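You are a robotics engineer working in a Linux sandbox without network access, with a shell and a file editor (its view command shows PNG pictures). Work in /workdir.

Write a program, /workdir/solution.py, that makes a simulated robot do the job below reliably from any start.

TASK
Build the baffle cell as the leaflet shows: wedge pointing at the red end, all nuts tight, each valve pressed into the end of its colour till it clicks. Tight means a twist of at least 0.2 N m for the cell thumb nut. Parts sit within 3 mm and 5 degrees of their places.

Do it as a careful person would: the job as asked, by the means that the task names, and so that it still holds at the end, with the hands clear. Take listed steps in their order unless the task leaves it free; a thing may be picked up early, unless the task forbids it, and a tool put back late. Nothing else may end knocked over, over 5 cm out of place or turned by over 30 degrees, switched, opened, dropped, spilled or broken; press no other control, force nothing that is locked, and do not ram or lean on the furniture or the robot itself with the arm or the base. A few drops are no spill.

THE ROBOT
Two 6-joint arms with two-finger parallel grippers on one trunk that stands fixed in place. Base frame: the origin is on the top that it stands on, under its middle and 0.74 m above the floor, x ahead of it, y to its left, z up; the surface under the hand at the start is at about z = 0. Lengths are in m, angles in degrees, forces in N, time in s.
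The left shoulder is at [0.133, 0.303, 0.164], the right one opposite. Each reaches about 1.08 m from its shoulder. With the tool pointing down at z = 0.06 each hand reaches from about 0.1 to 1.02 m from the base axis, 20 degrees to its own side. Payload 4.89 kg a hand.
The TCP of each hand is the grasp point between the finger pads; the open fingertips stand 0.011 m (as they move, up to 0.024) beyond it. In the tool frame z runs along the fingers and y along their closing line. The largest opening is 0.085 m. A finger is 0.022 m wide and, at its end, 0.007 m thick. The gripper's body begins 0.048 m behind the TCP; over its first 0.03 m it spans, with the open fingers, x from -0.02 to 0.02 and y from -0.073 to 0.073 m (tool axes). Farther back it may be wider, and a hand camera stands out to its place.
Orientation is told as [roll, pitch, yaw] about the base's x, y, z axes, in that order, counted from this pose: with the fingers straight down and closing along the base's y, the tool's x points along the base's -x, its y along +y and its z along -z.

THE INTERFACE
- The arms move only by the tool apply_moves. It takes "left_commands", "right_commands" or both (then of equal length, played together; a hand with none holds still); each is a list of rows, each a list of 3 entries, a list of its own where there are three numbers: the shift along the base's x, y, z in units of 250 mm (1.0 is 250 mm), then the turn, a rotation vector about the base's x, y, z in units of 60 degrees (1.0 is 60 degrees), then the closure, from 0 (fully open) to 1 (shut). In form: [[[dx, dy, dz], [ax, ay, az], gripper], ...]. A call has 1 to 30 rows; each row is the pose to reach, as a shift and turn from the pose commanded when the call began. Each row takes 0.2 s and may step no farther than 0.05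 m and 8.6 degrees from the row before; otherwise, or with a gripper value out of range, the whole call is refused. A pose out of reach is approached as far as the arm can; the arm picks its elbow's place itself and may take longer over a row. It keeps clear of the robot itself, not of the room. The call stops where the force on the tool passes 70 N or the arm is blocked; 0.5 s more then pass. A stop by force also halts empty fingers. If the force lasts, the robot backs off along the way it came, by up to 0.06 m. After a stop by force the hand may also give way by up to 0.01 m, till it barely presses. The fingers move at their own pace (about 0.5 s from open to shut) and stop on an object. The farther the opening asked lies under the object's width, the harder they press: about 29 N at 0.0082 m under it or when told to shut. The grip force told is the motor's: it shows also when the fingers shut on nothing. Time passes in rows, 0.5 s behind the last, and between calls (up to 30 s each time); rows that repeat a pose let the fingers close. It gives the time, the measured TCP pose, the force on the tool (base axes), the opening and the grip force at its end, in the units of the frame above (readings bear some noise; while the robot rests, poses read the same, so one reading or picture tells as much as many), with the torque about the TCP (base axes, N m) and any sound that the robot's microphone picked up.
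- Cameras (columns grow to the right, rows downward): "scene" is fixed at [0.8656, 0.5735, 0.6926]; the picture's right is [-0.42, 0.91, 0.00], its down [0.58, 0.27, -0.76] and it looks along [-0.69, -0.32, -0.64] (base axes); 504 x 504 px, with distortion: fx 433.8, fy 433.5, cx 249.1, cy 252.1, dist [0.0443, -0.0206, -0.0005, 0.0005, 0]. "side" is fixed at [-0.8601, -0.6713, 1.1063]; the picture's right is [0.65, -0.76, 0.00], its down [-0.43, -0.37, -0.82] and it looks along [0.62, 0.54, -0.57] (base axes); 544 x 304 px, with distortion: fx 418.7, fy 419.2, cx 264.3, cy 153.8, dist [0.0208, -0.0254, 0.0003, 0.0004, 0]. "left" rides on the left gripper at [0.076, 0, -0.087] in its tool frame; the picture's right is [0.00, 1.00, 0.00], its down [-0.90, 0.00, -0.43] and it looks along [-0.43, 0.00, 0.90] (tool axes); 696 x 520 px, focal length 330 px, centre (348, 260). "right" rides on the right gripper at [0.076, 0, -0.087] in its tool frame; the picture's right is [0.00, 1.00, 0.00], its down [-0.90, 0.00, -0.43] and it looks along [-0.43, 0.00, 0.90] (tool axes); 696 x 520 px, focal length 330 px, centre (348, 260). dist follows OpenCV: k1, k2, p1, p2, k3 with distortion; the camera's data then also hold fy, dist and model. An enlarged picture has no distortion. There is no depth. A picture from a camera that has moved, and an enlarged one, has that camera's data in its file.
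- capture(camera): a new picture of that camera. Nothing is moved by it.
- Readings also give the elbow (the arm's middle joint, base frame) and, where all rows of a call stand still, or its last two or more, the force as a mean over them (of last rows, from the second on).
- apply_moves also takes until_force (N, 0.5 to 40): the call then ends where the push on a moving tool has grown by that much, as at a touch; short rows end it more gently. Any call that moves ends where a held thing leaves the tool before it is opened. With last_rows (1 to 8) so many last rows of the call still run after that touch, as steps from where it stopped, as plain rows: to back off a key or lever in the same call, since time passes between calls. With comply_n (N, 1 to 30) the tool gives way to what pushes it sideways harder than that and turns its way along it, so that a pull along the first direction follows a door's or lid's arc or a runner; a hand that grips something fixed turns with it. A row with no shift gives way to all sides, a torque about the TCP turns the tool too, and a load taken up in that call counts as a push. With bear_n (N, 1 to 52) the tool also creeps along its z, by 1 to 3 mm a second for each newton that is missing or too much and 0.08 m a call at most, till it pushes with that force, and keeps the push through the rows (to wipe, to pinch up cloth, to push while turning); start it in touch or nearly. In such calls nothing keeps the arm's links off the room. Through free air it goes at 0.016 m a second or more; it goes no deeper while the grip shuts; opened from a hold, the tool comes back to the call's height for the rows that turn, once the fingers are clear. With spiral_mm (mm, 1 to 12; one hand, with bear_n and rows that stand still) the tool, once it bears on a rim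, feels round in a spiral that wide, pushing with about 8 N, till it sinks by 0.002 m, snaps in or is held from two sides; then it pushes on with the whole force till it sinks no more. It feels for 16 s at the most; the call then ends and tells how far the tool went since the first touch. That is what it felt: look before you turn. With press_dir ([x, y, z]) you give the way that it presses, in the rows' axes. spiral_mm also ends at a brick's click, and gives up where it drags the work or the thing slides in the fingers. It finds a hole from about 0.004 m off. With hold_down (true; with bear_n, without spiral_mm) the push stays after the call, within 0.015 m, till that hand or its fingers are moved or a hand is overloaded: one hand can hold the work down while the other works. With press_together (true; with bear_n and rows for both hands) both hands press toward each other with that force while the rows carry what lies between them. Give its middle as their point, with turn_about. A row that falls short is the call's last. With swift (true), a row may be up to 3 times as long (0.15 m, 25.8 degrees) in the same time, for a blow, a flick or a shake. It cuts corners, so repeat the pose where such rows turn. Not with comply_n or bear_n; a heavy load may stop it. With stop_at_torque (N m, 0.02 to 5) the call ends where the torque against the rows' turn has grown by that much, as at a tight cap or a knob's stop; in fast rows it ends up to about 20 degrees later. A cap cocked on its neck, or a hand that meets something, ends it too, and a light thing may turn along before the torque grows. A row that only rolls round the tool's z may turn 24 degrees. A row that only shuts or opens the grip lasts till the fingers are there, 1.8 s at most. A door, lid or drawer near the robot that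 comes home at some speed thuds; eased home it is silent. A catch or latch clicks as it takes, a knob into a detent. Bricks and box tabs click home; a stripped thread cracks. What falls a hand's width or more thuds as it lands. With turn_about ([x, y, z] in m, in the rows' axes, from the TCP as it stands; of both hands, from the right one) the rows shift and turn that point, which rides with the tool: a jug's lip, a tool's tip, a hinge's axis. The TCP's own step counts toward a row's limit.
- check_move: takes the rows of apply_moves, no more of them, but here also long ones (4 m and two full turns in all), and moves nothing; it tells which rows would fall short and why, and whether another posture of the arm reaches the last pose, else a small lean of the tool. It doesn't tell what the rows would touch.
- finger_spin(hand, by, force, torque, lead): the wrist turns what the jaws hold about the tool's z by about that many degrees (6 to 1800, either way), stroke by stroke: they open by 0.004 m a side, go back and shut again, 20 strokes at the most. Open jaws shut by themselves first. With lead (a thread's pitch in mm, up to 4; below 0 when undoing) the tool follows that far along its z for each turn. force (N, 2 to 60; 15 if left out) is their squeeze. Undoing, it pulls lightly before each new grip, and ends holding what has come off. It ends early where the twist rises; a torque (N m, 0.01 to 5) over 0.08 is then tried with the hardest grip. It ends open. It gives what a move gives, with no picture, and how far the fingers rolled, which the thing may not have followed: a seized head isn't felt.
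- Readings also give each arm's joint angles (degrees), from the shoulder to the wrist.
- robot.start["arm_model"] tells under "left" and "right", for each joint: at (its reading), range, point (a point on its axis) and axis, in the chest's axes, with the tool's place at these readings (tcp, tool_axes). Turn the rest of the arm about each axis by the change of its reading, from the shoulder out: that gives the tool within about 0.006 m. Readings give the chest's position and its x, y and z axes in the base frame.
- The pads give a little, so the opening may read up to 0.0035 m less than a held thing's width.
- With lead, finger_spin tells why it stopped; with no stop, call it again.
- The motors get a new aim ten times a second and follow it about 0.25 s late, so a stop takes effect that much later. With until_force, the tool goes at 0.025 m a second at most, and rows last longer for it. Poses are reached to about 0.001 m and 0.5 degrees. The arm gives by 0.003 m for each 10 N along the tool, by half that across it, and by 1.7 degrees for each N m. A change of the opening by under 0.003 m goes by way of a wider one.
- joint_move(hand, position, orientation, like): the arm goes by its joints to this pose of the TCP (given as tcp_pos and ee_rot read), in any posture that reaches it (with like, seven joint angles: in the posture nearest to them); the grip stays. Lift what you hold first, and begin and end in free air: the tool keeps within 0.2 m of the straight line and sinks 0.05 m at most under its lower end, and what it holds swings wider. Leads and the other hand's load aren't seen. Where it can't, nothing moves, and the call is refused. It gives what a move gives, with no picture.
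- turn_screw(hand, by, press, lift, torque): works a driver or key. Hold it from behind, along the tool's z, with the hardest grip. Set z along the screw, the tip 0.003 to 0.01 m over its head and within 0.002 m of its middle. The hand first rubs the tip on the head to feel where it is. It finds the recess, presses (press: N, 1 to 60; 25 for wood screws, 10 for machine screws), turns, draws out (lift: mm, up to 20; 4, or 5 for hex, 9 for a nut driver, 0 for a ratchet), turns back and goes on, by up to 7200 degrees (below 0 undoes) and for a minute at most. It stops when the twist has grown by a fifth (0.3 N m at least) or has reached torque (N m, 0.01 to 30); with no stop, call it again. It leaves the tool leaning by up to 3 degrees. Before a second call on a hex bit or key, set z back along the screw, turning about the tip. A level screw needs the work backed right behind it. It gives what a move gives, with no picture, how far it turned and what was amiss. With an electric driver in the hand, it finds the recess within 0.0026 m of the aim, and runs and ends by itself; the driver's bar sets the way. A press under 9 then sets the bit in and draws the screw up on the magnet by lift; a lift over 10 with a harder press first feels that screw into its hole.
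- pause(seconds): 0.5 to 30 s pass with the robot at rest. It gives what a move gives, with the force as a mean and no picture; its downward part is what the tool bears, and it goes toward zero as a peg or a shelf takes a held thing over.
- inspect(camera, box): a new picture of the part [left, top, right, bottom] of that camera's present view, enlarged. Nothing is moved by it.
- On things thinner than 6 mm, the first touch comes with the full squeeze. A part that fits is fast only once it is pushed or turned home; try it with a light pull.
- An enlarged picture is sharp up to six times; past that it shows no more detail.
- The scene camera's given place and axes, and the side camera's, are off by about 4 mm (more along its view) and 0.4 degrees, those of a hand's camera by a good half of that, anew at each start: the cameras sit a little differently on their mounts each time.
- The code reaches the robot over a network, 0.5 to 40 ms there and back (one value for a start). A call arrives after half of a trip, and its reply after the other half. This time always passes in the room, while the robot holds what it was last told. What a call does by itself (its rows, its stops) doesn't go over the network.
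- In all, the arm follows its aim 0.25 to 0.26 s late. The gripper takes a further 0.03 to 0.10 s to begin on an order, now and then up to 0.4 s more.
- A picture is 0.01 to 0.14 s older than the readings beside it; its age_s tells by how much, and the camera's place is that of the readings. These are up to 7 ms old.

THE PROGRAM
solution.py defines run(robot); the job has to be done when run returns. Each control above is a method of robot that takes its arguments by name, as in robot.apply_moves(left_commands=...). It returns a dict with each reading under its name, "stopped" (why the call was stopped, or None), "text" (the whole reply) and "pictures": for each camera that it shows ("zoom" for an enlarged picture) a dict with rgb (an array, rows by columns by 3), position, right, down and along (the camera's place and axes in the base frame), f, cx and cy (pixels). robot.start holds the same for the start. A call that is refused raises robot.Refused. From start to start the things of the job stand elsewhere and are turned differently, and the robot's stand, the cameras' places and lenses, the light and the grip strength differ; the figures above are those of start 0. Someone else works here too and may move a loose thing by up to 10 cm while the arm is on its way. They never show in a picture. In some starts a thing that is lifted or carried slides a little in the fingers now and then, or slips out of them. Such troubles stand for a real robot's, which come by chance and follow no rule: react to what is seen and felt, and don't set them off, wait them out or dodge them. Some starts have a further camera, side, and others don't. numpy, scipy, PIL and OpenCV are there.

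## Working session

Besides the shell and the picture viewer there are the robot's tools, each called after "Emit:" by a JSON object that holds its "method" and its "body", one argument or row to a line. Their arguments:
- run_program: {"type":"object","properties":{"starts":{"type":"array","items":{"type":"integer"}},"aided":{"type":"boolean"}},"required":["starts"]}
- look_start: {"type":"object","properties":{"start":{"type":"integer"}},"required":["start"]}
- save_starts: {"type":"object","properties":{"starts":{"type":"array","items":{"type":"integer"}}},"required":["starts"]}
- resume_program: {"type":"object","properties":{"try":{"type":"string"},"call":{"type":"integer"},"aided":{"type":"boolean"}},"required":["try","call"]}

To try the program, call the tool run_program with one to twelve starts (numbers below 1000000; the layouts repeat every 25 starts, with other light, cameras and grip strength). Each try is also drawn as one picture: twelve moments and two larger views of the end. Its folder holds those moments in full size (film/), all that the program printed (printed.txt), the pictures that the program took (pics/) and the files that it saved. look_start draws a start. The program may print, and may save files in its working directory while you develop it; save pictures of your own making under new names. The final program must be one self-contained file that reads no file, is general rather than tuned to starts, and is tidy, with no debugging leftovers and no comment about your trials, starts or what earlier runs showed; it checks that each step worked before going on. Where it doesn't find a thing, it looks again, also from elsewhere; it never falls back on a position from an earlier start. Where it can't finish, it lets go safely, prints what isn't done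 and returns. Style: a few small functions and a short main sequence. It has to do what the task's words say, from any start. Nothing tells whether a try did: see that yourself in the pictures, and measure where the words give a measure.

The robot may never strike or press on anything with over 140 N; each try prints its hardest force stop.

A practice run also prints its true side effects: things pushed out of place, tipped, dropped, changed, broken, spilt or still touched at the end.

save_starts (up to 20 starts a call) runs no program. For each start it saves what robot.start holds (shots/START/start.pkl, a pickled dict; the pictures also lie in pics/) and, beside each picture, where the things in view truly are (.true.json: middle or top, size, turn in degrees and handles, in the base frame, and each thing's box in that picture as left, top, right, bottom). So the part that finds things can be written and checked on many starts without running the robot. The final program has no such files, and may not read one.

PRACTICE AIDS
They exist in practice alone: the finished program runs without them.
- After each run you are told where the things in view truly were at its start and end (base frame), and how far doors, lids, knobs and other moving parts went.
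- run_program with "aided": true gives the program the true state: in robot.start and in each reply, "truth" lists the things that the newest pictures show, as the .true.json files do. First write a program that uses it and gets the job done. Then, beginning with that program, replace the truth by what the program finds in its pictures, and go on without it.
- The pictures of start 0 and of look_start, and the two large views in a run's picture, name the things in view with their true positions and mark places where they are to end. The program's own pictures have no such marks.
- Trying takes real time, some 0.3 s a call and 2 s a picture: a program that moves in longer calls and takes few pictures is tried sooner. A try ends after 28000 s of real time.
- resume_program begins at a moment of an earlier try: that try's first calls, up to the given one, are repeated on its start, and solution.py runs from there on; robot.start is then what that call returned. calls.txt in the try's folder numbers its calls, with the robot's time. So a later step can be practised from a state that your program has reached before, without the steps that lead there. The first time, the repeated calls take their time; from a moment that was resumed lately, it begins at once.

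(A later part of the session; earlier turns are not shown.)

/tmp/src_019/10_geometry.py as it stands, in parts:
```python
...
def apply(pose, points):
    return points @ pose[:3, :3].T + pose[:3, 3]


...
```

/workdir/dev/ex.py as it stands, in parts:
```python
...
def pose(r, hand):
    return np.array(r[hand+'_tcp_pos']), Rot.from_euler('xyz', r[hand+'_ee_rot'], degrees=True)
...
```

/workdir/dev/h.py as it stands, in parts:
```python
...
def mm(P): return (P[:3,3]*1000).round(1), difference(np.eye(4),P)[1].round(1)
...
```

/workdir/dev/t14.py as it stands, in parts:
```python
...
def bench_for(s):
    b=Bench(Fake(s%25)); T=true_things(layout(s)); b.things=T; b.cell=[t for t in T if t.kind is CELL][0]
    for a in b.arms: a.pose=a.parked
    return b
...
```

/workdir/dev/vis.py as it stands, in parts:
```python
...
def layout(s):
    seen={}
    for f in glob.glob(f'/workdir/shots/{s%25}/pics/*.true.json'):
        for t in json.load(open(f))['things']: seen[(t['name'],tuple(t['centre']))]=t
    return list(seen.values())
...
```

```bash
cd /workdir; cat src/80_handling.py src/90_main.py; cat dev/h.py dev/vis.py dev/sol_dev.py dev/t14.py dev/t15.py dev/t16.py dev/t10.py dev/around.sh
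```

```text
# ---------------------------------------------------------------- taking and placing

def holds(arm):
    """Whether the fingers stand as far apart as one of the held thing's grips is wide."""
    return any(abs(arm.width - width * MM + 0.001) < 0.004 for _, _, width in arm.held.kind.grips)


def check_hold(arm):
    if not holds(arm):
        raise Lost(f"the {arm.held.kind.name} is not in the hand")


def look_in_hand(arm):
    """Measure how the held thing sits in the fingers."""
    check_hold(arm)
    thing, shape = arm.held, arm.held.kind.shape
    views = [arm.view_at(np.eye(4), arm.photograph(surroundings(thing, 0.008)).picture)]
    load = fit(shape, arm.load, views, (2, 1, 0.3, 0.3, 1, 2), 0.002)
    if gap(load, arm.load)[0] > 1.2 * MM or match(shape, load, views) < RECOGNISED + 0.1:
        load = fit(shape, arm.load, views, (6, 1, 6, 1, 10, 4), 0.008)
    if match(shape, load, views) < RECOGNISED:
        raise Setback(f"the {thing.kind.name} sits badly in the hand")
    arm.load, thing.pose = load, arm.pose @ load


def reach_round(bench, arm, thing, grip):
    """From close above a thing, bring the open fingers down on both sides of it."""
    confirm(bench, arm, thing)
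    grasp = thing.pose @ grip
    arm.aim(moved(grasp, LIFT * UP))
    if arm.feel(grasp, 6):
        if gap(arm.pose, grasp)[0] > 0.003:
            raise Setback(f"the fingers met something beside the {thing.kind.name}")
        arm.follow([moved(arm.pose, MM * UP)])
    confirm(bench, arm, thing)


def take(bench, thing, transfer, way):
    arm = transfer.arm
    arm.follow(way)
    reach_round(bench, arm, thing, transfer.grip)
    arm.set_opening(0)
    arm.held, arm.load = thing, inverse(arm.pose) @ thing.pose
    bench.handled.add(thing.kind)
    check_hold(arm)
    grasp = arm.meant
    if arm.feel(moved(grasp, LIFT * UP), 10):
        check_hold(arm)
        let_go(arm)
        raise Setback(f"the {thing.kind.name} does not come free")
    arm.follow([drawn_back(grasp)], step=0.015)
    check_hold(arm)


def holding_at(arm, pose, height=0.0):
    """The tool pose that puts the held thing a height over a pose."""
    return moved(pose, height * UP) @ inverse(arm.load)


def height_over(arm, pose):
    return arm.held.pose[2, 3] - pose[2, 3]


def let_go(arm):
    arm.ease()
    arm.held = None
    arm.set_opening(arm.width + PLAY / 2 + 0.001)
    arm.follow([moved(arm.pose, LIFT * UP), drawn_back(arm.pose)], step=0.015)


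def set_down(bench, arm, pose):
    """Stand the held thing on the table."""
    bench.travel(arm, holding_at(arm, pose, HOVER))
    with suppress(Setback):
        look_in_hand(arm)
    arm.follow([holding_at(arm, pose, HOVER - 0.01)])
    if not arm.feel(holding_at(arm, pose, 0.006), 4):
        arm.feel(holding_at(arm, pose, -0.002), 3)
    let_go(arm)


def put_aside(bench, arm):
    """Stand the held thing on the nearest free place that the hand gets to."""
    thing = arm.held
    for pose in free_places(bench, thing):
        if (bench.clearance(arm, holding_at(arm, pose, 0.003), arm.width + PLAY / 2, [thing]) > 0.002
                and bench.route(arm, holding_at(arm, pose, HOVER), [holding_at(arm, pose)] * 2)):
            return set_down(bench, arm, pose)
    raise Setback(f"there is no place to put the {thing.kind.name} down")


def free_hands(bench):
    """After a setback: draw the hands up out of the work, and put down what they hold."""
    for arm in bench.arms:
        if arm.held and not holds(arm):
            arm.held = None
        if arm.pose[2, 3] < 0.13:
            arm.ease()
            if arm.feel(moved(arm.pose, (0.13 - arm.pose[2, 3]) * UP), 12) and arm.held:
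                let_go(arm)
        if arm.held:
            put_aside(bench, arm)
# ---------------------------------------------------------------- the leaflet's steps

ATTEMPTS = 6
THREAD_PITCH, THREAD_LENGTH, TIGHT = 1.25, 7, 0.3  # mm, mm, N m


@dataclass(eq=False)
class Step:
    kind: Kind
    seat: np.ndarray          # the part's place in the cell's frame
    entry: float              # how far over that it first meets the cell
    part: Thing = None


def leaflet_steps():
    """What goes where, in the leaflet's order. The nuts go on crosswise, as far as their thread begins."""
    nut_height = SLEEVE_TOP + THREAD_LENGTH
    rows = [(WEDGE, -52, 0, PLATE_TOP, KEY_TOP), (DIAMOND, 0, 0, PLATE_TOP, KEY_TOP), (BAR, 52, 0, PLATE_TOP, KEY_TOP),
            (STRIP, 0, 33, PLATE_TOP, STUD_TOP), (STRIP, 0, -33, PLATE_TOP, STUD_TOP), (WINDOW, 0, 0, 23, STUD_TOP),
            *[(NUT, *STUDS[i], nut_height, STUD_TOP) for i in (0, 3, 1, 2)],
            (RED_VALVE, -120.1, 0, 23, PORT_TOP), (BLUE_VALVE, 120.1, 0, 23, PORT_TOP)]
    return [Step(kind, shift(x * MM, y * MM, z * MM), (top - z) * MM) for kind, x, y, z, top in rows]


def sits_at(part, goal):
    """Whether a part, as last seen, is in a place: not beside it, not resting higher, and not turned."""
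    offset, rotation = difference(goal, part.pose)
    rise = (apply(part.pose, part.kind.shape.corners) - apply(goal, part.kind.shape.corners))[:, 2].max()
    return np.hypot(*offset[:2]) < 2.5 * MM and rise < 2.5 * MM and (part.kind is NUT or abs(rotation[2]) < 4.5)


def present(bench, arm, seat, entry):
    """Bring the held part to just over its entry, by a fresh look at it and at the cell. Tells its goal."""
    over = max(entry + 0.02, 0.04)
    bench.travel(arm, holding_at(arm, bench.cell.pose @ seat, over))
    try:
        confirm(bench, arm, bench.cell, (0.3, 0.3, 0, 0, 0, 0.08))
    except Lost:
        examine(bench, bench.cell, [arm])
        bench.travel(arm, holding_at(arm, bench.cell.pose @ seat, over))
    look_in_hand(arm)
    goal = bench.cell.pose @ seat
    arm.aim(holding_at(arm, goal, entry + 0.003))
    return goal


def lower(arm, goal, entry):
    """Lower the held part onto its goal, pushing harder while it stops short; a valve until it clicks.

    Where it rests on the entry, it feels round for the way in. Tells whether it is home.
    """
    arm.sounds, above = "", holding_at(arm, goal, height_over(arm, goal))
    for force in (5, 10, 16, 24):
        arm.feel(moved(above, -(height_over(arm, goal) + MM + GIVE * force) * UP), force)
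        check_hold(arm)
        if height_over(arm, goal) > entry - 0.003:
            arm.bear_down(8, spiral_mm=3)
            if height_over(arm, goal) > entry - 0.002:
                return False
        if "snap" in arm.sounds if arm.held.kind in VALVES else height_over(arm, goal) < 1.5 * MM:
            return True
        above = arm.pose
    return False


def insert(bench, arm, seat, entry):
    """Put the held part into its seat and let go of it."""
    for _ in range(3):
        goal = present(bench, arm, seat, entry)
        if lower(arm, goal, entry):
            arm.held.seat = seat
            return let_go(arm)
        arm.ease()
        if arm.feel(moved(arm.pose, (entry + 0.02 - height_over(arm, goal)) * UP), 12):
            break
        examine(bench, bench.cell, [arm])
    raise Setback(f"the {arm.held.kind.name} does not go into its place")


def bring(bench, part, step):
    """Take a loose part to its seat if a hand can, and else to a handier place."""
    goals = alike_poses(part.kind, bench.cell.pose @ step.seat)
    plan = choose(bench, part, goals, part.kind.grips, LEANS)
    transfer, way = plan or choose_detour(bench, part, goals)
    take(bench, part, transfer, way)
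    if plan:
        insert(bench, transfer.arm, inverse(bench.cell.pose) @ transfer.goal, step.entry)
        examine(bench, bench.cell)
    else:
        set_down(bench, transfer.arm, transfer.goal)


def fit_part(bench, step):
    """Bring the nearest part of a step's kind to its place, until a look shows that it sits right."""
    if step.part not in bench.things:
        parts = bench.loose(step.kind)
        if not parts:
            raise Lost(f"no {step.kind.name} is to be seen")
        step.part = min(parts, key=lambda part: gap(part.pose, bench.cell.pose @ step.seat)[0])
    part = step.part
    for _ in range(4):
        examine(bench, part)
        seats = [seat for seat in alike_poses(part.kind, step.seat) if sits_at(part, bench.cell.pose @ seat)]
        if seats:
            part.seat = seats[0]
            return
        part.seat = None
        bring(bench, part, step)
    raise Setback(f"the {part.kind.name} does not sit right")


def tighten(bench, step):
    """Run a nut down its stud until it is tight, and see that it lies on the window."""
    nut = step.part
    examine(bench, nut)
    arm, grip = choose_spin(bench, nut)
    bench.park(bench.other(arm))
    arm.set_opening(0.027 + PLAY)
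    bench.travel(arm, drawn_back(nut.pose @ grip))
    reach_round(bench, arm, nut, grip)
    for _ in range(5):
        reply = arm.read(bench.robot.finger_spin(hand=arm.name, by=1080, force=15, torque=TIGHT, lead=THREAD_PITCH))
        if reply["stopped"]:
            break
    arm.closure = 1 - arm.width / FULL_OPENING
    arm.follow([moved(arm.pose, HOVER * UP)], step=0.015)
    nut.seat = moved(step.seat, -THREAD_LENGTH * MM * UP)
    examine(bench, bench.cell)
    examine(bench, nut)
    if "torque asked" not in (reply["stopped"] or "") or not sits_at(nut, bench.cell.pose @ nut.seat):
        raise Setback("a thumb nut is not tight")


def persist(bench, action, step):
    """Do an action. After a setback, free the hands, look everything over anew and try again."""
    for attempt in range(ATTEMPTS):
        try:
            if attempt or not bench.things:
                free_hands(bench)
                survey(bench, attempt)
            return action(bench, step)
        except (Setback, bench.robot.Refused) as setback:
            print(f"Setback: {setback}.")
    raise Setback(f"the {step.kind.name} could not be fitted")


def run(robot):
    bench, steps = Bench(robot), leaflet_steps()
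    try:
        for arm in bench.arms:
            arm.follow([moved(arm.pose, (0.38 - arm.pose[2, 3]) * UP)])
        while steps:
            persist(bench, fit_part, steps[0])
            if steps[0].kind is NUT:
                persist(bench, tighten, steps[0])
            steps.pop(0)
        print("The baffle cell is built.")
    except (Setback, robot.Refused) as setback:
        print(f"Stopped: {setback}. Not done: {', '.join(step.kind.name for step in steps)}.")
    with suppress(Setback, robot.Refused):
        free_hands(bench)
        for arm in bench.arms:
            bench.park(arm)
"""development harness: tracing and overlays"""
import vis,time,os,pickle,sys,builtins
from vis import *
STATE={'n':0,'out':'.','t':0,'calls':0}
LOG=[]
def note(*a):
    with open('log.txt','a') as f: builtins.print(f"[{STATE['t']:6.1f} #{STATE['calls']}]",*a,file=f)
def say(*a): note(*a); builtins.print(f"[{STATE['t']:.0f}]",*a,flush=True)
def mm(P): return (P[:3,3]*1000).round(1), difference(np.eye(4),P)[1].round(1)
def overlay(tag,shape,pose,views):
    STATE['n']+=1
    tile([draw(v,[(shape,pose)]) for v in views],f"{STATE['out']}/o{STATE['n']:03d}_{tag}.jpg",min(4,len(views)))
NAME={id(k.shape):k.name for k in vis.INVENTORY}
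def pack(v):
    sc=[]
    for s,p in v.screens:
        sc.append((NAME.get(id(s)) or (s if isinstance(s,vis.Posture) else ('trunk' if s is vis.TRUNK else ('hand',round(2*(s.solids[0].corners[:,1].max()*-1000))))),p))
    return cv2.imencode('.jpg',v.picture['rgb'],[1,97])[1],{k:x for k,x in v.picture.items() if k!='rgb'},v.pose,sc
def unpack(d):
    im,pic,pose,sc=d; S={k.name:k.shape for k in vis.INVENTORY}; S['trunk']=vis.TRUNK
    return vis.View({**pic,'rgb':cv2.imdecode(im,1)},pose,[(vis.Shape(vis.hand_shape(s[1]).solids[:-2]) if isinstance(s,tuple) else S[s] if isinstance(s,str) else s,p) for s,p in sc])
def load(f):
    d=pickle.load(open(f,'rb')); d['views']=[unpack(v) for v in d['views']]; d['kind']=[k for k in vis.INVENTORY if k.name==d['name']][0] if d['name'] else None; return d
def dump(tag,name,pose,guess,views):
    pickle.dump(dict(name=name,pose=pose,guess=guess,views=[pack(v) for v in views]),open(f"o{STATE['n']:03d}_{tag}.pkl",'wb'))
class Counting:
    def __init__(s,r): s._r=r; s.start=r.start; s.Refused=r.Refused
    def __getattr__(s,n):
        f=getattr(s._r,n)
        def call(**k):
            STATE['calls']+=1; r=f(**k); STATE['t']=r.get('time',STATE['t'])
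            if n=='finger_spin': note('spin',r.get('fingers rolled'),r.get('strokes'),r['stopped'],r[k['hand']+'_tcp_pos'])
            for l in r['text'].split('\n'):
                if l.startswith('heard'): note(l)
            return r
        return call
def trace(robot):
    g=vars(vis); STATE['t']=robot.start['time']; A=g['Arm']; g['print']=say
    m=g['match']
    def match(shape,pose,views):
        r=m(shape,pose,views); fr=sys._getframe(1); f=fr.f_code.co_name
        if f in('calibrate','examine','confirm','look_in_hand'):
            key=(f,id(views),pose.tobytes())
            if key!=STATE.get('key'):
                STATE['key']=key; L=fr.f_locals; name=NAME[id(shape)]; guess=L['arm'].load if f=='look_in_hand' else L['thing'].pose if 'thing' in L else pose
                overlay(f,shape,pose,views); d=difference(guess,pose)
                note(f"o{STATE['n']:03d}",f,name,L['arm'].name,round(r,2),*mm(pose),'moved',(d[0]/MM).round(1),d[1].round(1))
                if (f=='calibrate' or r<0.6 or 'valve' in name or f=='look_in_hand' or (f=='examine' and name!='cell base')): dump(f,name,pose,guess,views)
        return r
    g['match']=match
    pl=A.play
    def play(self,poses,**o):
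        r=pl(self,poses,**o)
        if r or (o and o.get('until_force')!=12): note('play',o,r and r[15:70],'off',(difference(poses[-1],self.pose)[0]*1000).round(1),'F',self.reply[self.name+'_ft_force'],'w',self.width)
        return r
    A.play=play
    def wrap(name,before=None,after=None):
        f=g[name]
        def w(*a,**k):
            if before: before(*a,**k)
            t0=time.process_time(); r=f(*a,**k)
            if after: after(r,time.process_time()-t0,*a,**k)
            return r
        g[name]=w
    def plan(r,dt,b,thing,goals,grips,leans):
        note('choose',thing.kind.name,r and (r[0].arm.name,round(r[0].merit,1),*mm(r[0].grip)),round(dt,1))
    wrap('choose',after=plan)
    wrap('choose_detour',before=lambda *a:say('detour',a[1].kind.name),after=lambda r,dt,*a:note('detour to',*mm(r[0].goal),round(dt,1)))
    wrap('lower',after=lambda r,dt,arm,goal,entry:note('lower',r,round(vis.height_over(arm,goal)/MM,1)))
    def persist(b,action,step): STATE['bench']=b; STATE.setdefault('steps',[]).append(step); note('=====',action.__name__,step.kind.name); store(b,step)
    wrap('persist',before=persist)
    def mis(r,dt,p,goal):
        e=difference(np.eye(4),inverse(goal)@p.pose)
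        if np.linalg.norm(e[0])<0.015 and abs(e[1][2])<(7.5 if p.kind is vis.NUT else 90): note('sits',p.kind.name,r,(e[0]/MM).round(1),e[1].round(1))
    wrap('sits_at',after=mis)
    wrap('calibrate',after=lambda r,dt,b,a:note('mount',a.name,*mm(a.mount)[:1],difference(np.eye(4),a.mount)[1].round(2)))
    def things(r,dt,b,table):
        STATE['n']+=1; dump('survey',None,None,None,table.views)
        note(f"o{STATE['n']:03d} things",round(dt,1),[(t.kind.name,*(t.pose[:3,3]/MM).round().astype(int).tolist()) for t in b.things if t.seat is None])
    wrap('note_things',after=things)
    return Counting(robot)
def store(b,step):
    if b.things: pickle.dump(([(t.kind.name,t.pose,t.seat) for t in b.things],[(a.mount,a.bias,a.closure) for a in b.arms]),open(f"state{STATE['calls']:04d}.pkl",'wb'))
def restore(robot,file):
    st=dict(robot.start); pics=dict(st.get('pictures') or {})
    for n in ('left','right'):
        if n not in pics: pics[n]=robot.capture(camera=n)['pictures'][n]
    st['pictures']=pics; robot.start=st
    things,arms=pickle.load(open(f'/workdir/runs/{file}','rb'))
    b=vis.Bench(robot); K={k.name:k for k in vis.INVENTORY}
    b.things=[vis.Thing(K[n],p,s) for n,p,s in things]; b.cell=b.things[0]
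    for a,(m,bi,c) in zip(b.arms,arms): a.mount,a.bias,a.closure,a.calibrated=m,bi,c,True; a.read(robot.start)
    steps=vis.leaflet_steps()
    for s in steps:
        for t in b.things:
            if t.kind is s.kind and t.seat is not None and gap(t.seat,s.seat)[0]<0.01: s.part=t
    return b,steps
import pickle,glob,json,sys,os
for f in sorted(glob.glob('/workdir/src/[1-9]*.py')): exec(compile(open(f).read(),f,'exec'))
from tile import tile
np.set_printoptions(precision=3,suppress=True,linewidth=170)
def campose(p):
    T=np.eye(4); R=np.c_[p['right'],p['down'],p['along']]
    T[:3,:3]=Rotation.from_matrix(R).as_matrix(); T[:3,3]=p['position']; return T
def draw(view,items,im=None):
    im=np.ascontiguousarray(view.picture['rgb'][:,:,::-1]).copy() if im is None else im
    for shape,pose in items:
        s=silhouette(shape,pose,view); o,c=find_edges(view,*s,1.35*MM)
        for (u,v),ok in zip(view.pixels(s[0]),c*(abs(o)<0.45*MM)):
            cv2.circle(im,(int(round(u*8)),int(round(v*8))),10,(0,255,0) if ok>0.5 else (255,0,255),-1,cv2.LINE_AA,3)
    return im
def ortho(view,pose,z,hx,hy,res):
    xs=np.arange(-hx,hx,res)+res/2; ys=-(np.arange(-hy,hy,res)+res/2)
    X,Y=np.meshgrid(xs,ys); P=np.stack([X,Y,np.full(X.shape,z)],-1)*MM
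    return np.clip(view.sample(apply(pose,P)),0,255).astype(np.uint8)[:,:,::-1].copy()
def joint(make,theta,pose,pics,mount,spread_pose,spread_mount,reach,tspread=3):
    """fit shape parameters, pose and mount"""
    keys=list(theta); drift=np.zeros(12+len(keys)); views=[View(p,None) for p in pics]
    for w in narrowing(reach)+[0.8*MM]*2:
        sh=make(**theta); D=[]
        for k in keys:
            for e in (0.002,-0.002):
                s2=make(**{**theta,k:theta[k]+e})
                if s2.edges.shape==sh.edges.shape: break
            D.append((s2.edges[:,:3]-sh.edges[:,:3])/e/MM)
        R,O,W=[],[],[]
        for v in views:
            v.pose=campose(v.picture)@mount
            tones=sh.tones; sh.tones=np.arange(len(tones)); p,a,o,idx=silhouette(sh,pose,v); sh.tones=tones
            off,c=find_edges(v,p,a,o,tones[idx],w)
            b=inverse(v.pose)
            R.append(np.c_[twist_rows(p,o,pose[:3,3]),-twist_rows(apply(b,p),o@b[:3,:3].T,0),np.array([np.sum(d[idx]@pose[:3,:3].T*o,1) for d in D]).T.reshape(len(p),len(D))]); O.append(off/MM); W.append(c)
        R,O,W=np.vstack(R),np.concatenate(O),np.concatenate(W)
        ch=solve_robustly(R,O,W,np.r_[spread_pose,spread_mount,[tspread]*len(keys)],drift,w/MM/2); drift+=ch
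        pose=moved(pose,ch[:3]*MM,ch[3:6]); mount=mount@moved(np.eye(4),ch[6:9]*MM,ch[9:12])
        theta={k:theta[k]+d for k,d in zip(keys,ch[12:])}
    print('mad',np.median(abs(O[W>.5])).round(3),'pose',pose[:3,3]*1000,difference(np.eye(4),pose)[1],'mount',mount[:3,3]*1000,difference(np.eye(4),mount)[1],'match',np.array([match(sh,pose,[v]) for v in views]).round(2))
    print({k:round(float(v),2) for k,v in theta.items()})
    return theta,pose,mount,views
KINDS={'baffle cell base':CELL,'yellow wedge baffle':WEDGE,'green diamond baffle':DIAMOND,'orange bar baffle':BAR,'black spacer strip':STRIP,'clear cell window':WINDOW,'cell thumb nut':NUT,'red cell valve':RED_VALVE,'blue cell valve':BLUE_VALVE,'fitting stand':STAND,'leaflet':LEAFLET}
def true_things(things):
    out=[]
    for t in things:
        k=KINDS.get(t['name'])
        if k is None: continue
        P=shift(t['centre'][0],t['centre'][1],t['foot_top_z'][0])@turn(z=t['yaw'])
        if k is WEDGE: P=P@shift(0.0025)
        if k in(RED_VALVE,BLUE_VALVE): P=P@shift(0,-0.005)
        if k is LEAFLET:
            P=P@turn(z=90)
            if P[0,0]<0: P=P@turn(z=180)
            P=P@shift(-0.0965)
        th=Thing(k,P); th.true=t; out.append(th)
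    return out
def layout(s):
    seen={}
    for f in glob.glob(f'/workdir/shots/{s%25}/pics/*.true.json'):
        for t in json.load(open(f))['things']: seen[(t['name'],tuple(t['centre']))]=t
    return list(seen.values())
class Fake:
    class Refused(Exception): pass
    def __init__(s,n): s.start=pickle.load(open(f'/workdir/shots/{n}/start.pkl','rb'))
    def check_move(s,**k): return {'text':'ok'}
def survey_views(s):
    b=Bench(Fake(s%25)); V=[]
    for o in pickle.load(open(f'/workdir/dev/sv/{s}.pkl','rb')):
        arm=b.arms[o['name']=='right']; idle=b.other(arm); arm.pose=o['pose']; idle.pose=o['other']; arm.width=o['width']
        V.append(arm.view_at(arm.pose,o['pic'],[(a.posture(a.pose),np.eye(4)) for a in b.arms]+[(TRUNK,np.eye(4))]))
    return b,V
SV=sorted(int(os.path.basename(f)[:-4]) for f in glob.glob('/workdir/dev/sv/*.pkl'))
import sys
sys.path.insert(0,'/workdir/dev')
import h,vis
def run(robot):
    vis.run(h.trace(robot))
    b=h.STATE['bench']; steps=list(dict.fromkeys(h.STATE['steps']))
    if len(steps)==12 and steps[-1].part and steps[-1].part.seat is not None and int(robot.start['right_tcp_pos'][0]*1e4)%2:
        try:
            for s in steps[6:8]:
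                h.note('===== again'); vis.tighten(b,s)
            for a in b.arms: b.park(a)
        except vis.Setback as e: print(e)
from h import *
def bench_for(s):
    b=Bench(Fake(s%25)); T=true_things(layout(s)); b.things=T; b.cell=[t for t in T if t.kind is CELL][0]
    for a in b.arms: a.pose=a.parked
    return b
if __name__=='__main__':
  for s in range(25):
    b=bench_for(s); out=[]
    for t in b.things:
        if t.kind is not STRIP: continue
        r=''
        for arm in b.arms:
            best=[]
            for (x,a,w),lean in itertools.product(STRIP.grips+STRIP.end_grips,sum(LEANS,())):
                g=grip_pose(STRIP,x,a,w,lean); P=t.pose@g
                c=min(b.clearance(arm,moved(P,.004*UP),w*MM+PLAY,[t],alone=True),b.clearance(arm,drawn_back(P),w*MM+PLAY,[t],(STRIP.shape,inverse(g)),alone=True))
                if c>0.002: best.append((x,a,lean))
            r+=f" {arm.name[0]}{len(best)}/{sum((x,a) in [g[:2] for g in STRIP.grips] for x,a,l in best)}"
        out.append(f"{(t.pose[:2,3]*1000).round().astype(int)}{r}")
    print(s,(b.arms[0].foot*1000).round(),*out)
from h import *
import time
for run,st,pose in (('020_start133','',shift(.1757,.4142)@turn(z=95.5)),('020_start148','',shift(.1727,.4115)@turn(z=77.2))):
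    f=sorted(glob.glob(f'../runs/{run}/state*'))[-1]
    b,steps=restore(Fake(int(run[-3:])%25),f[8:])
    for a in b.arms: a.pose=a.meant=a.parked; a.width=.085
    s=min(b.loose(STRIP),key=lambda t:gap(t.pose,pose)[0]); s.pose=pose
    print(run,[(t.kind.name,*mm(t.pose)[0]) for t in b.things if gap(t.pose,pose)[0]<.25])
    for arm in b.arms:
        for (x,a,w),lean in itertools.product(STRIP.grips+STRIP.end_grips,sum(LEANS,())):
            g=grip_pose(STRIP,x,a,w,lean); P=s.pose@g
            c=[b.clearance(arm,P,w*MM+PLAY,[s],alone=True),b.clearance(arm,moved(P,.004*UP),w*MM+PLAY,[s],alone=True),b.clearance(arm,drawn_back(P),w*MM+PLAY,[s],alone=True),b.clearance(arm,drawn_back(P),w*MM+PLAY,[s],(STRIP.shape,inverse(g)),alone=True)]
            if min(c)>-0.003: print(arm.name,x,a,lean,(np.array(c)*1000).round(1), next(b.routes(arm,drawn_back(P)),None) is not None)
from h import *
import time
for run,st,pose in (('020_start133','',shift(.1757,.4142)@turn(z=95.5)),('020_start148','',shift(.1727,.4115)@turn(z=77.2))):
    f=sorted(glob.glob(f'../runs/{run}/state*'))[-1]
    b,steps=restore(Fake(int(run[-3:])%25),f[8:])
    for a in b.arms: a.pose=a.meant=a.parked; a.width=.085
    s=min(b.loose(STRIP),key=lambda t:gap(t.pose,pose)[0]); s.pose=pose
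    print([(t.kind.name,*mm(t.pose)[0].round().astype(int).tolist()) for t in b.things])
    t0=time.time(); F=list(free_places(b,s)); print(len(F),time.time()-t0)
    goals=alike_poses(STRIP,b.cell.pose@steps[4].seat)
    for p in F:
        m=[round(x.merit,1) for x in transfers(b,s,p,goals,STRIP.grips,(0,))]
        n=transfers(b,s,s.pose,alike_poses(STRIP,p),STRIP.grips+STRIP.end_grips,sum(LEANS,()))
        print(mm(p)[0][:2],mm(p)[1][2],m[:2],len(n))
import h,time
from vis import *
ims=[]
for f in sorted(sum([glob.glob(f'/workdir/runs/{r}/o*_examine.pkl') for r in sys.argv[2:]],[])):
    d=h.load(f)
    if sys.argv[1] not in d['name']: continue
    k=d['kind']; V=d['views']; t0=time.process_time()
    P=recognise(k,d['guess'],V); dt=time.process_time()-t0
    alt=[support(k.shape,fit(k.shape,P@turn(z=a),V,LOOSE,0.0015),V) for a in (90,180,270)] if k in VALVES else [0]
    print(f.split('runs/')[1][:-12],d['name'],round(match(k.shape,P,V),2),(P[:3,3]/MM).round(1),'z',P[:3,2].round(2),'y',P[:3,1].round(2),'margin',round(support(k.shape,P,V)-max(alt),1),round(dt,1))
    ims.append(np.hstack([draw(v,[(k.shape,P)]) for v in V]))
pickle.dump(ims,open('/tmp/ims.pkl','wb'))
#!/bin/bash
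# around.sh RUN FROM TO : log lines between two times
awk -v a=$2 -v b=$3 '{t=$0; sub(/^\[ */,"",t); t=t+0; if(t>=a&&t<=b) print}' /workdir/runs/$1/log.txt | sed "s/np.float64//; s/array//g; s/the force on the tool changed by as.* off/touch off/; s/  */ /g; s/\[ /[/g; s/-0\.\([] ]\)/0\1/g; s/0\.\([] ]\)/0\1/g" | cut -c1-${4:-190}
```

```bash
cd /workdir; nproc; grep -h "Setback" runs/0{15,16,17,18,19,20}*/log.txt 2>/dev/null | sed 's/^\[[^]]*\]//' | sort | uniq -c | sort -rn | head -30; for r in runs/020*; do echo $r; grep -E "not in the hand|detour [a-z]* [a-z]*$" $r/log.txt | head -5; done; dev/around.sh 020_start143 0 3000 | grep -n -E "Setback|choose|=====" | head -30
```

```text
2
     12  Setback: no hand can get at the spacer strip.
     11  Setback: the diamond baffle is not where it was.
      6  Setback: the blue valve is not where it was.
      6  Setback: no hand can get at the blue valve.
      5  Setback: there is no place to put the spacer strip down.
      5  Setback: the bar baffle is not where it was.
      4  Setback: the window is not where it was.
      3  Setback: the thumb nut is not where it was.
      3  Setback: the spacer strip does not go into its place.
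      3  Setback: no thumb nut is to be seen.
      2  Setback: the spacer strip sits badly in the hand.
      2  Setback: the spacer strip is not where it was.
      2  Setback: the spacer strip is not in the hand.
      2  Setback: the right arm stopped in row 21 (right hand): the held thing left the tool; the commanded pose is now the measured one.
      1  Setback: the wedge baffle is not where it was.
      1  Setback: the thumb nut is not in the hand.
      1  Setback: the right arm stopped in row 8 (right hand): the held thing left the tool; the commanded pose is now the measured one.
      1  Setback: the right arm stopped in row 7 (right hand): the held thing left the tool; the commanded pose is now the measured one.
      1  Setback: the right arm has no free way to [0.33 0.08 0.1 ].
      1  Setback: the right arm has no free way to [0.29 0.09 0.11].
      1  Setback: the fingers met something beside the spacer strip.
      1  Setback: the diamond baffle is not in the hand.
      1  Setback: the cell base is not where it was.
      1  Setback: no diamond baffle is to be seen.
runs/020_start125
runs/020_start126
[1634.9 #724] detour blue valve
runs/020_start127
runs/020_start128
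[ 261.2 #142] detour wedge baffle
[ 626.8 #370] Setback: the spacer strip is not in the hand.
runs/020_start130
[1183.5 #681] Setback: the spacer strip is not in the hand.
runs/020_start131
[1939.9 #966] detour blue valve
[2052.5 #1010] detour blue valve
[2171.5 #1055] detour blue valve
[2286.5 #1100] detour blue valve
[2402.9 #1146] detour blue valve
runs/020_start132
runs/020_start133
[ 168.6 #90] detour wedge baffle
[ 526.9 #318] detour spacer strip
[ 645.4 #376] detour spacer strip
[ 765.5 #434] detour spacer strip
[ 882.9 #491] detour spacer strip
runs/020_start143
runs/020_start145
runs/020_start147
runs/020_start148
[ 569.9 #338] detour spacer strip
[ 684.7 #391] detour spacer strip
[ 799.5 #444] detour spacer strip
[ 913.9 #497] detour spacer strip
[1026.2 #550] detour spacer strip
1:[3.7 #2] ===== fit_part wedge baffle
10:[160.4 #91] choose wedge baffle ('right', (11.0), ([4., 0., 26.]), ([180., -0., 0])) 0.2
22:[212.2 #127] ===== fit_part diamond baffle
24:[222.5 #135] choose diamond baffle ('right', (11.8), ([0 , 0 , 26.1]), ([61.3, 169.3, 0 ])) 0.4
28:[234.3 #142] Setback: the diamond baffle is not where it was.
34:[336.0 #193] choose diamond baffle ('left', (10.4), ([-4.8, -4. , 28.2]), ([-163.2, -59.1, -21.5])) 0.8
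47:[384.8 #230] ===== fit_part bar baffle
49:[395.1 #238] choose bar baffle ('left', (11.5), ([0 , 0 , 25.5]), ([180., -0., 0])) 0.3
61:[443.5 #274] ===== fit_part spacer strip
63:[462.9 #285] choose spacer strip ('right', (7.8), ([-27. , 0 , 26.2]), ([0., 180., 0])) 0.4
75:[516.1 #322] ===== fit_part spacer strip
77:[526.5 #330] choose spacer strip ('right', (8.6), ([-27. , 0 , 26.2]), ([0., 180., 0])) 0.1
107:[643.0 #404] Setback: the spacer strip does not go into its place.
108:[643.0 #404] Setback: there is no place to put the spacer strip down.
109:[643.0 #404] Setback: there is no place to put the spacer strip down.
110:[643.0 #404] Setback: there is no place to put the spacer strip down.
111:[643.0 #404] Setback: there is no place to put the spacer strip down.
112:[643.0 #404] Setback: there is no place to put the spacer strip down.
```

```bash
cd /workdir/dev; cat > t17.py <<'E'
from t14 import *
P=[]
for s in range(25):
    b=bench_for(s); c=b.cell.pose
    pts=np.vstack([apply(t.pose,t.kind.shape.corners) for t in b.things if t.kind is not LEAFLET]); L=[t for t in b.things if t.kind is LEAFLET][0]
    print(s,'cell',mm(c)[0][:2],mm(c)[1][2],'ext',(pts.min(0)[:2]*1000).round(),(pts.max(0)[:2]*1000).round(),'leaflet',mm(L.pose)[0][:2],'feet',(b.arms[0].foot*1000).round(),(b.arms[1].foot*1000).round())
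E
python t17.py
```

```text
0 cell [309. 298.] -91.0 ext [ 12. -98.] [468. 693.] leaflet [504.9 209.4] feet [ 60. 420. 164.] [  60. -420.  164.]
1 cell [237. 294.] 89.0 ext [106. -74.] [490. 715.] leaflet [519.5 308.3] feet [ 60. 420. 164.] [  60. -420.  164.]
2 cell [194. 164.] -174.0 ext [  50. -163.] [467. 601.] leaflet [494.6 151.4] feet [ 60. 420. 164.] [  60. -420.  164.]
3 cell [291.  94.] 103.0 ext [  52. -302.] [459. 506.] leaflet [517.6 161.6] feet [ 60. 420. 164.] [  60. -420.  164.]
4 cell [264.  31.] -98.0 ext [   4. -413.] [520. 445.] leaflet [519.5 -28.7] feet [ 60. 420. 164.] [  60. -420.  164.]
5 cell [289. 315.] -86.0 ext [112. -98.] [471. 738.] leaflet [505.6 288.9] feet [ 60. 420. 164.] [  60. -420.  164.]
6 cell [301. 103.] -91.0 ext [  55. -278.] [483. 470.] leaflet [508.5  77.3] feet [ 60. 420. 164.] [  60. -420.  164.]
7 cell [305. 118.] -89.0 ext [  83. -246.] [470. 502.] leaflet [518.5  92.7] feet [ 60. 420. 164.] [  60. -420.  164.]
8 cell [316. 292.] -92.0 ext [ 69. -78.] [495. 682.] leaflet [513.5 315. ] feet [ 60. 420. 164.] [  60. -420.  164.]
9 cell [216.  49.] -8.0 ext [  70. -305.] [482. 510.] leaflet [515.5  94. ] feet [ 60. 420. 164.] [  60. -420.  164.]
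10 cell [303.  25.] -176.0 ext [  21. -254.] [452. 492.] leaflet [519.5  -1. ] feet [ 60. 420. 164.] [  60. -420.  164.]
11 cell [190. -43.] -131.0 ext [  60. -387.] [441. 415.] leaflet [521.6  26.4] feet [ 60. 420. 164.] [  60. -420.  164.]
12 cell [242.  57.] -52.0 ext [  17. -379.] [498. 476.] leaflet [518.5  32. ] feet [ 60. 420. 164.] [  60. -420.  164.]
13 cell [213. -22.] -171.0 ext [  14. -418.] [485. 421.] leaflet [506.5  21.7] feet [ 60. 420. 164.] [  60. -420.  164.]
14 cell [273. 107.] -91.0 ext [  83. -264.] [445. 557.] leaflet [486.9  70.6] feet [ 60. 420. 164.] [  60. -420.  164.]
15 cell [307. 121.] -90.0 ext [  57. -247.] [482. 555.] leaflet [512.5  78.7] feet [ 60. 420. 164.] [  60. -420.  164.]
16 cell [329. 107.] -90.0 ext [  51. -304.] [481. 503.] leaflet [509.5  85.3] feet [ 60. 420. 164.] [  60. -420.  164.]
17 cell [289.  86.] -95.0 ext [ 136. -327.] [482. 479.] leaflet [513.5  37. ] feet [ 60. 420. 164.] [  60. -420.  164.]
18 cell [305. 100.] -90.0 ext [  27. -299.] [499. 453.] leaflet [517.6 116.4] feet [ 60. 420. 164.] [  60. -420.  164.]
19 cell [300. 321.] -90.0 ext [ 91. -19.] [475. 703.] leaflet [523.5 321.3] feet [ 60. 420. 164.] [  60. -420.  164.]
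20 cell [267. 345.] 94.0 ext [89.  2.] [468. 722.] leaflet [518.5 368. ] feet [ 60. 420. 164.] [  60. -420.  164.]
21 cell [294. 133.] -94.0 ext [  94. -129.] [506. 613.] leaflet [527.5 143. ] feet [ 60. 420. 164.] [  60. -420.  164.]
22 cell [354.  -7.] -179.0 ext [  78. -262.] [495. 494.] leaflet [515.5  77.7] feet [ 60. 420. 164.] [  60. -420.  164.]
23 cell [290. 102.] -70.0 ext [  68. -297.] [487. 521.] leaflet [521.5 133.3] feet [ 60. 420. 164.] [  60. -420.  164.]
24 cell [302. 100.] -101.0 ext [  75. -218.] [459. 536.] leaflet [514.5 100. ] feet [ 60. 420. 164.] [  60. -420.  164.]
```

View /workdir/start0/pics/000_side.png

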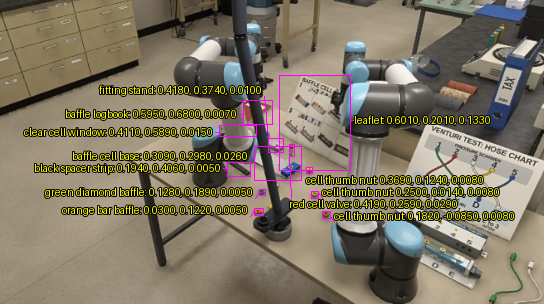

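```bash
cd /workdir/dev; cat > t17.py <<'E'
from t14 import *
for s in range(25):
    b=bench_for(s); c=b.cell.pose; L=[t for t in b.things if t.kind is LEAFLET][0]
    o=[(t['name'][:14],(np.array(t['centre'][:2])*1000-[0,L.pose[1,3]*1000]).round().astype(int).tolist(),(np.array(t['size'])*1000).round().astype(int).tolist()[:2]) for t in layout(s) if t['name'] not in KINDS]
    print(s,round((c[1,3]-L.pose[1,3])*1000),o)
E
python t17.py; cd ..; dev/around.sh 020_start143 516 650 170
```

```text
0 89 [('baffle logbook', [595, 471], [150, 210])]
1 -14 [('baffle logbook', [595, 372], [150, 210])]
2 13 [('baffle logbook', [595, 429], [150, 210])]
3 -68 [('baffle logbook', [595, 318], [150, 210])]
4 60 [('baffle logbook', [595, 409], [150, 210])]
5 26 [('baffle logbook', [595, 391], [150, 210])]
6 26 [('baffle logbook', [595, 403], [150, 210])]
7 25 [('baffle logbook', [595, 387], [150, 210])]
8 -23 [('baffle logbook', [595, 365], [150, 210])]
9 -45 [('baffle logbook', [595, 386], [150, 210])]
10 26 [('baffle logbook', [595, 481], [150, 210])]
11 -69 [('baffle logbook', [595, 354], [150, 210])]
12 25 [('baffle logbook', [595, 398], [150, 210])]
13 -44 [('baffle logbook', [595, 358], [150, 210])]
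14 36 [('baffle logbook', [595, 409], [150, 210])]
15 42 [('baffle logbook', [595, 401], [150, 210])]
16 22 [('baffle logbook', [595, 395], [150, 210])]
17 49 [('baffle logbook', [595, 393], [150, 210])]
18 -16 [('baffle logbook', [595, 364], [150, 210])]
19 0 [('baffle logbook', [595, 359], [150, 210])]
20 -23 [('baffle logbook', [595, 312], [150, 210])]
21 -10 [('baffle logbook', [595, 387], [150, 210])]
22 -85 [('baffle logbook', [595, 402], [150, 210])]
23 -31 [('baffle logbook', [595, 347], [150, 210])]
24 0 [('baffle logbook', [595, 380], [150, 210])]
[516.1 #322] o040 examine spacer strip right 0.77 [338.5 99.4 12.9] [0 0 90.2] moved [-0.5 -0.5 -0.1] [0 0 0.2]
[516.1 #322] sits spacer strip True [-0.5 0.5 -0.1] [0 0 0.2]
[516.1 #322] ===== fit_part spacer strip
[524.9 #328] o041 examine spacer strip right 0.92 [56.4 251.8 0 ] [0 0 100.5] moved [0.4 2.8 0 ] [0 0 -1.5]
[526.5 #330] choose spacer strip ('right', (8.6), ([-27. , 0 , 26.2]), ([0., 180., 0])) 0.1
[531.3 #332] o042 confirm spacer strip right 0.9 [56.3 251.8 0 ] [0 0 100.5] moved [-0.1 -0.1 0 ] [0 0 0]
[539.2 #336] play {'until_force': 6} None off [1.1 0.1 -0.3] F [0.1, -0.1, 0.4] w 0.0341
[539.2 #337] o043 confirm spacer strip right 0.92 [56.6 252.2 0 ] [0 0 100.5] moved [0.3 0.5 0 ] [0 0 0]
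[542.6 #339] play {'until_force': 10} None off [0.5 0.3 0.9] F [0.9, -0.1, -0.3] w 0.022
[548.2 #344] o044 confirm cell base right 0.69 [306.3 100.3 0 ] [0 0 -90] moved [0.4 0.4 0 ] [0 0 0.1]
[548.2 #345] o045 look_in_hand spacer strip right 0.88 [-25. 1.5 35.3] [-4.2 -161.6 1. ] moved [2.3 0.1 9.1] [-0.4 18.3 -2.9]
[554.8 #349] play {'until_force': 5} 4 (right hand): touch off [-0.4 -0.2 39.4] F [-3.3, -1.0, 0.6] w 0.0238
[567.9 #350] play {'bear_n': 8, 'press_dir': [0, 0, -1], 'spiral_mm': 3} 4 (right hand): it sank and bears again, or is held fro off [-0.7 2. -36. ] F [0.7, -0.2, -0.3] w
[569.0 #351] play {'until_force': 10} 3 (right hand): touch off [-0.3 -0.1 7.2] F [-0.2, -1.0, 0.3] w 0.023
[570.5 #352] play {'until_force': 16} 5 (right hand): touch off [-0.2 0 9. ] F [-0.2, 0.1, 0.1] w 0.023
[572.0 #353] play {'until_force': 24} 5 (right hand): touch off [0.5 -0.3 12.3] F [1.3, -1.1, 2.3] w 0.0225
[572.0 #353] lower False 4.2
[583.5 #362] o046 examine cell base right 0.73 [312.6 101.1 0 ] [0 0 -93.1] moved [6.3 0.7 0 ] [0 0 -3.1]
[588.8 #366] o047 confirm cell base right 0.89 [312.7 101.4 0 ] [0 0 -93.1] moved [0.1 0.3 0 ] [0 0 0]
[588.8 #367] o048 look_in_hand spacer strip right 0.57 [-25.1 0.5 36.1] [-1.1 -157.3 1.8] moved [-0.1 -1. 0.8] [-0.1 4.4 2.2]
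[597.7 #371] play {'until_force': 5} 16 (right hand): touch off [0.1 0.3 5.5] F [-0.2, -0.3, 0.2] w 0.0225
[598.9 #372] play {'until_force': 10} 3 (right hand): touch off [0 -0.2 7.2] F [-0.2, -0.8, 1.7] w 0.0225
[600.3 #373] play {'until_force': 16} 4 (right hand): touch off [0 -0.1 9. ] F [-0.5, -1.0, 2.1] w 0.0225
[601.8 #374] play {'until_force': 24} 5 (right hand): touch off [0.3 0.2 11.5] F [0.0, 0.5, 1.1] w 0.0217
[601.8 #374] lower False 3.4
[613.5 #383] o049 examine cell base right 0.65 [312.5 100.5 0 ] [0 0 -93.] moved [-0.1 -0.9 0 ] [0 0 0]
[618.7 #387] o050 confirm cell base right 0.84 [312.7 100.9 0 ] [0 0 -93.] moved [0.1 0.4 0 ] [0 0 0]
[618.7 #388] o051 look_in_hand spacer strip right 0.58 [-25.2 0.1 36.1] [-0.2 -157.5 1.9] moved [-0.1 -0.4 0 ] [0 -0.2 0.6]
[625.2 #392] play {'until_force': 5} 4 (right hand): touch off [0.1 0.3 37. ] F [0.2, 0.4, -0.8] w 0.0217
[628.4 #393] play {'until_force': 10} 13 (right hand): touch off [-0.1 -0.2 7.5] F [0.7, 0.7, 0.8] w 0.0217
[629.8 #394] play {'until_force': 16} 4 (right hand): touch off [0.2 0 9.5] F [-1.2, 0.4, 2.0] w 0.0217
[631.4 #395] play {'until_force': 24} 5 (right hand): touch off [0 -0.3 11.6] F [0.1, -0.4, 3.6] w 0.0217
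[631.4 #395] lower False 3.6
[643.0 #404] o052 examine cell base right 0.71 [312.6 100.8 0 ] [0 0 -93.] moved [-0.1 -0.1 0 ] [0 0 0]
[643.0 #404] Setback: the spacer strip does not go into its place.
[643.0 #404] Setback: there is no place to put the spacer strip down.
[643.0 #404] Setback: there is no place to put the spacer strip down.
[643.0 #404] Setback: there is no place to put the spacer strip down.
[643.0 #404] Setback: there is no place to put the spacer strip down.
[643.0 #404] Setback: there is no place to put the spacer strip down.
[643.0 #404] Stopped: the spacer strip could not be fitted. Not done: spacer strip, window, thumb nut, thumb nut, thumb nut, thumb nut, red valve, blue valve.
```

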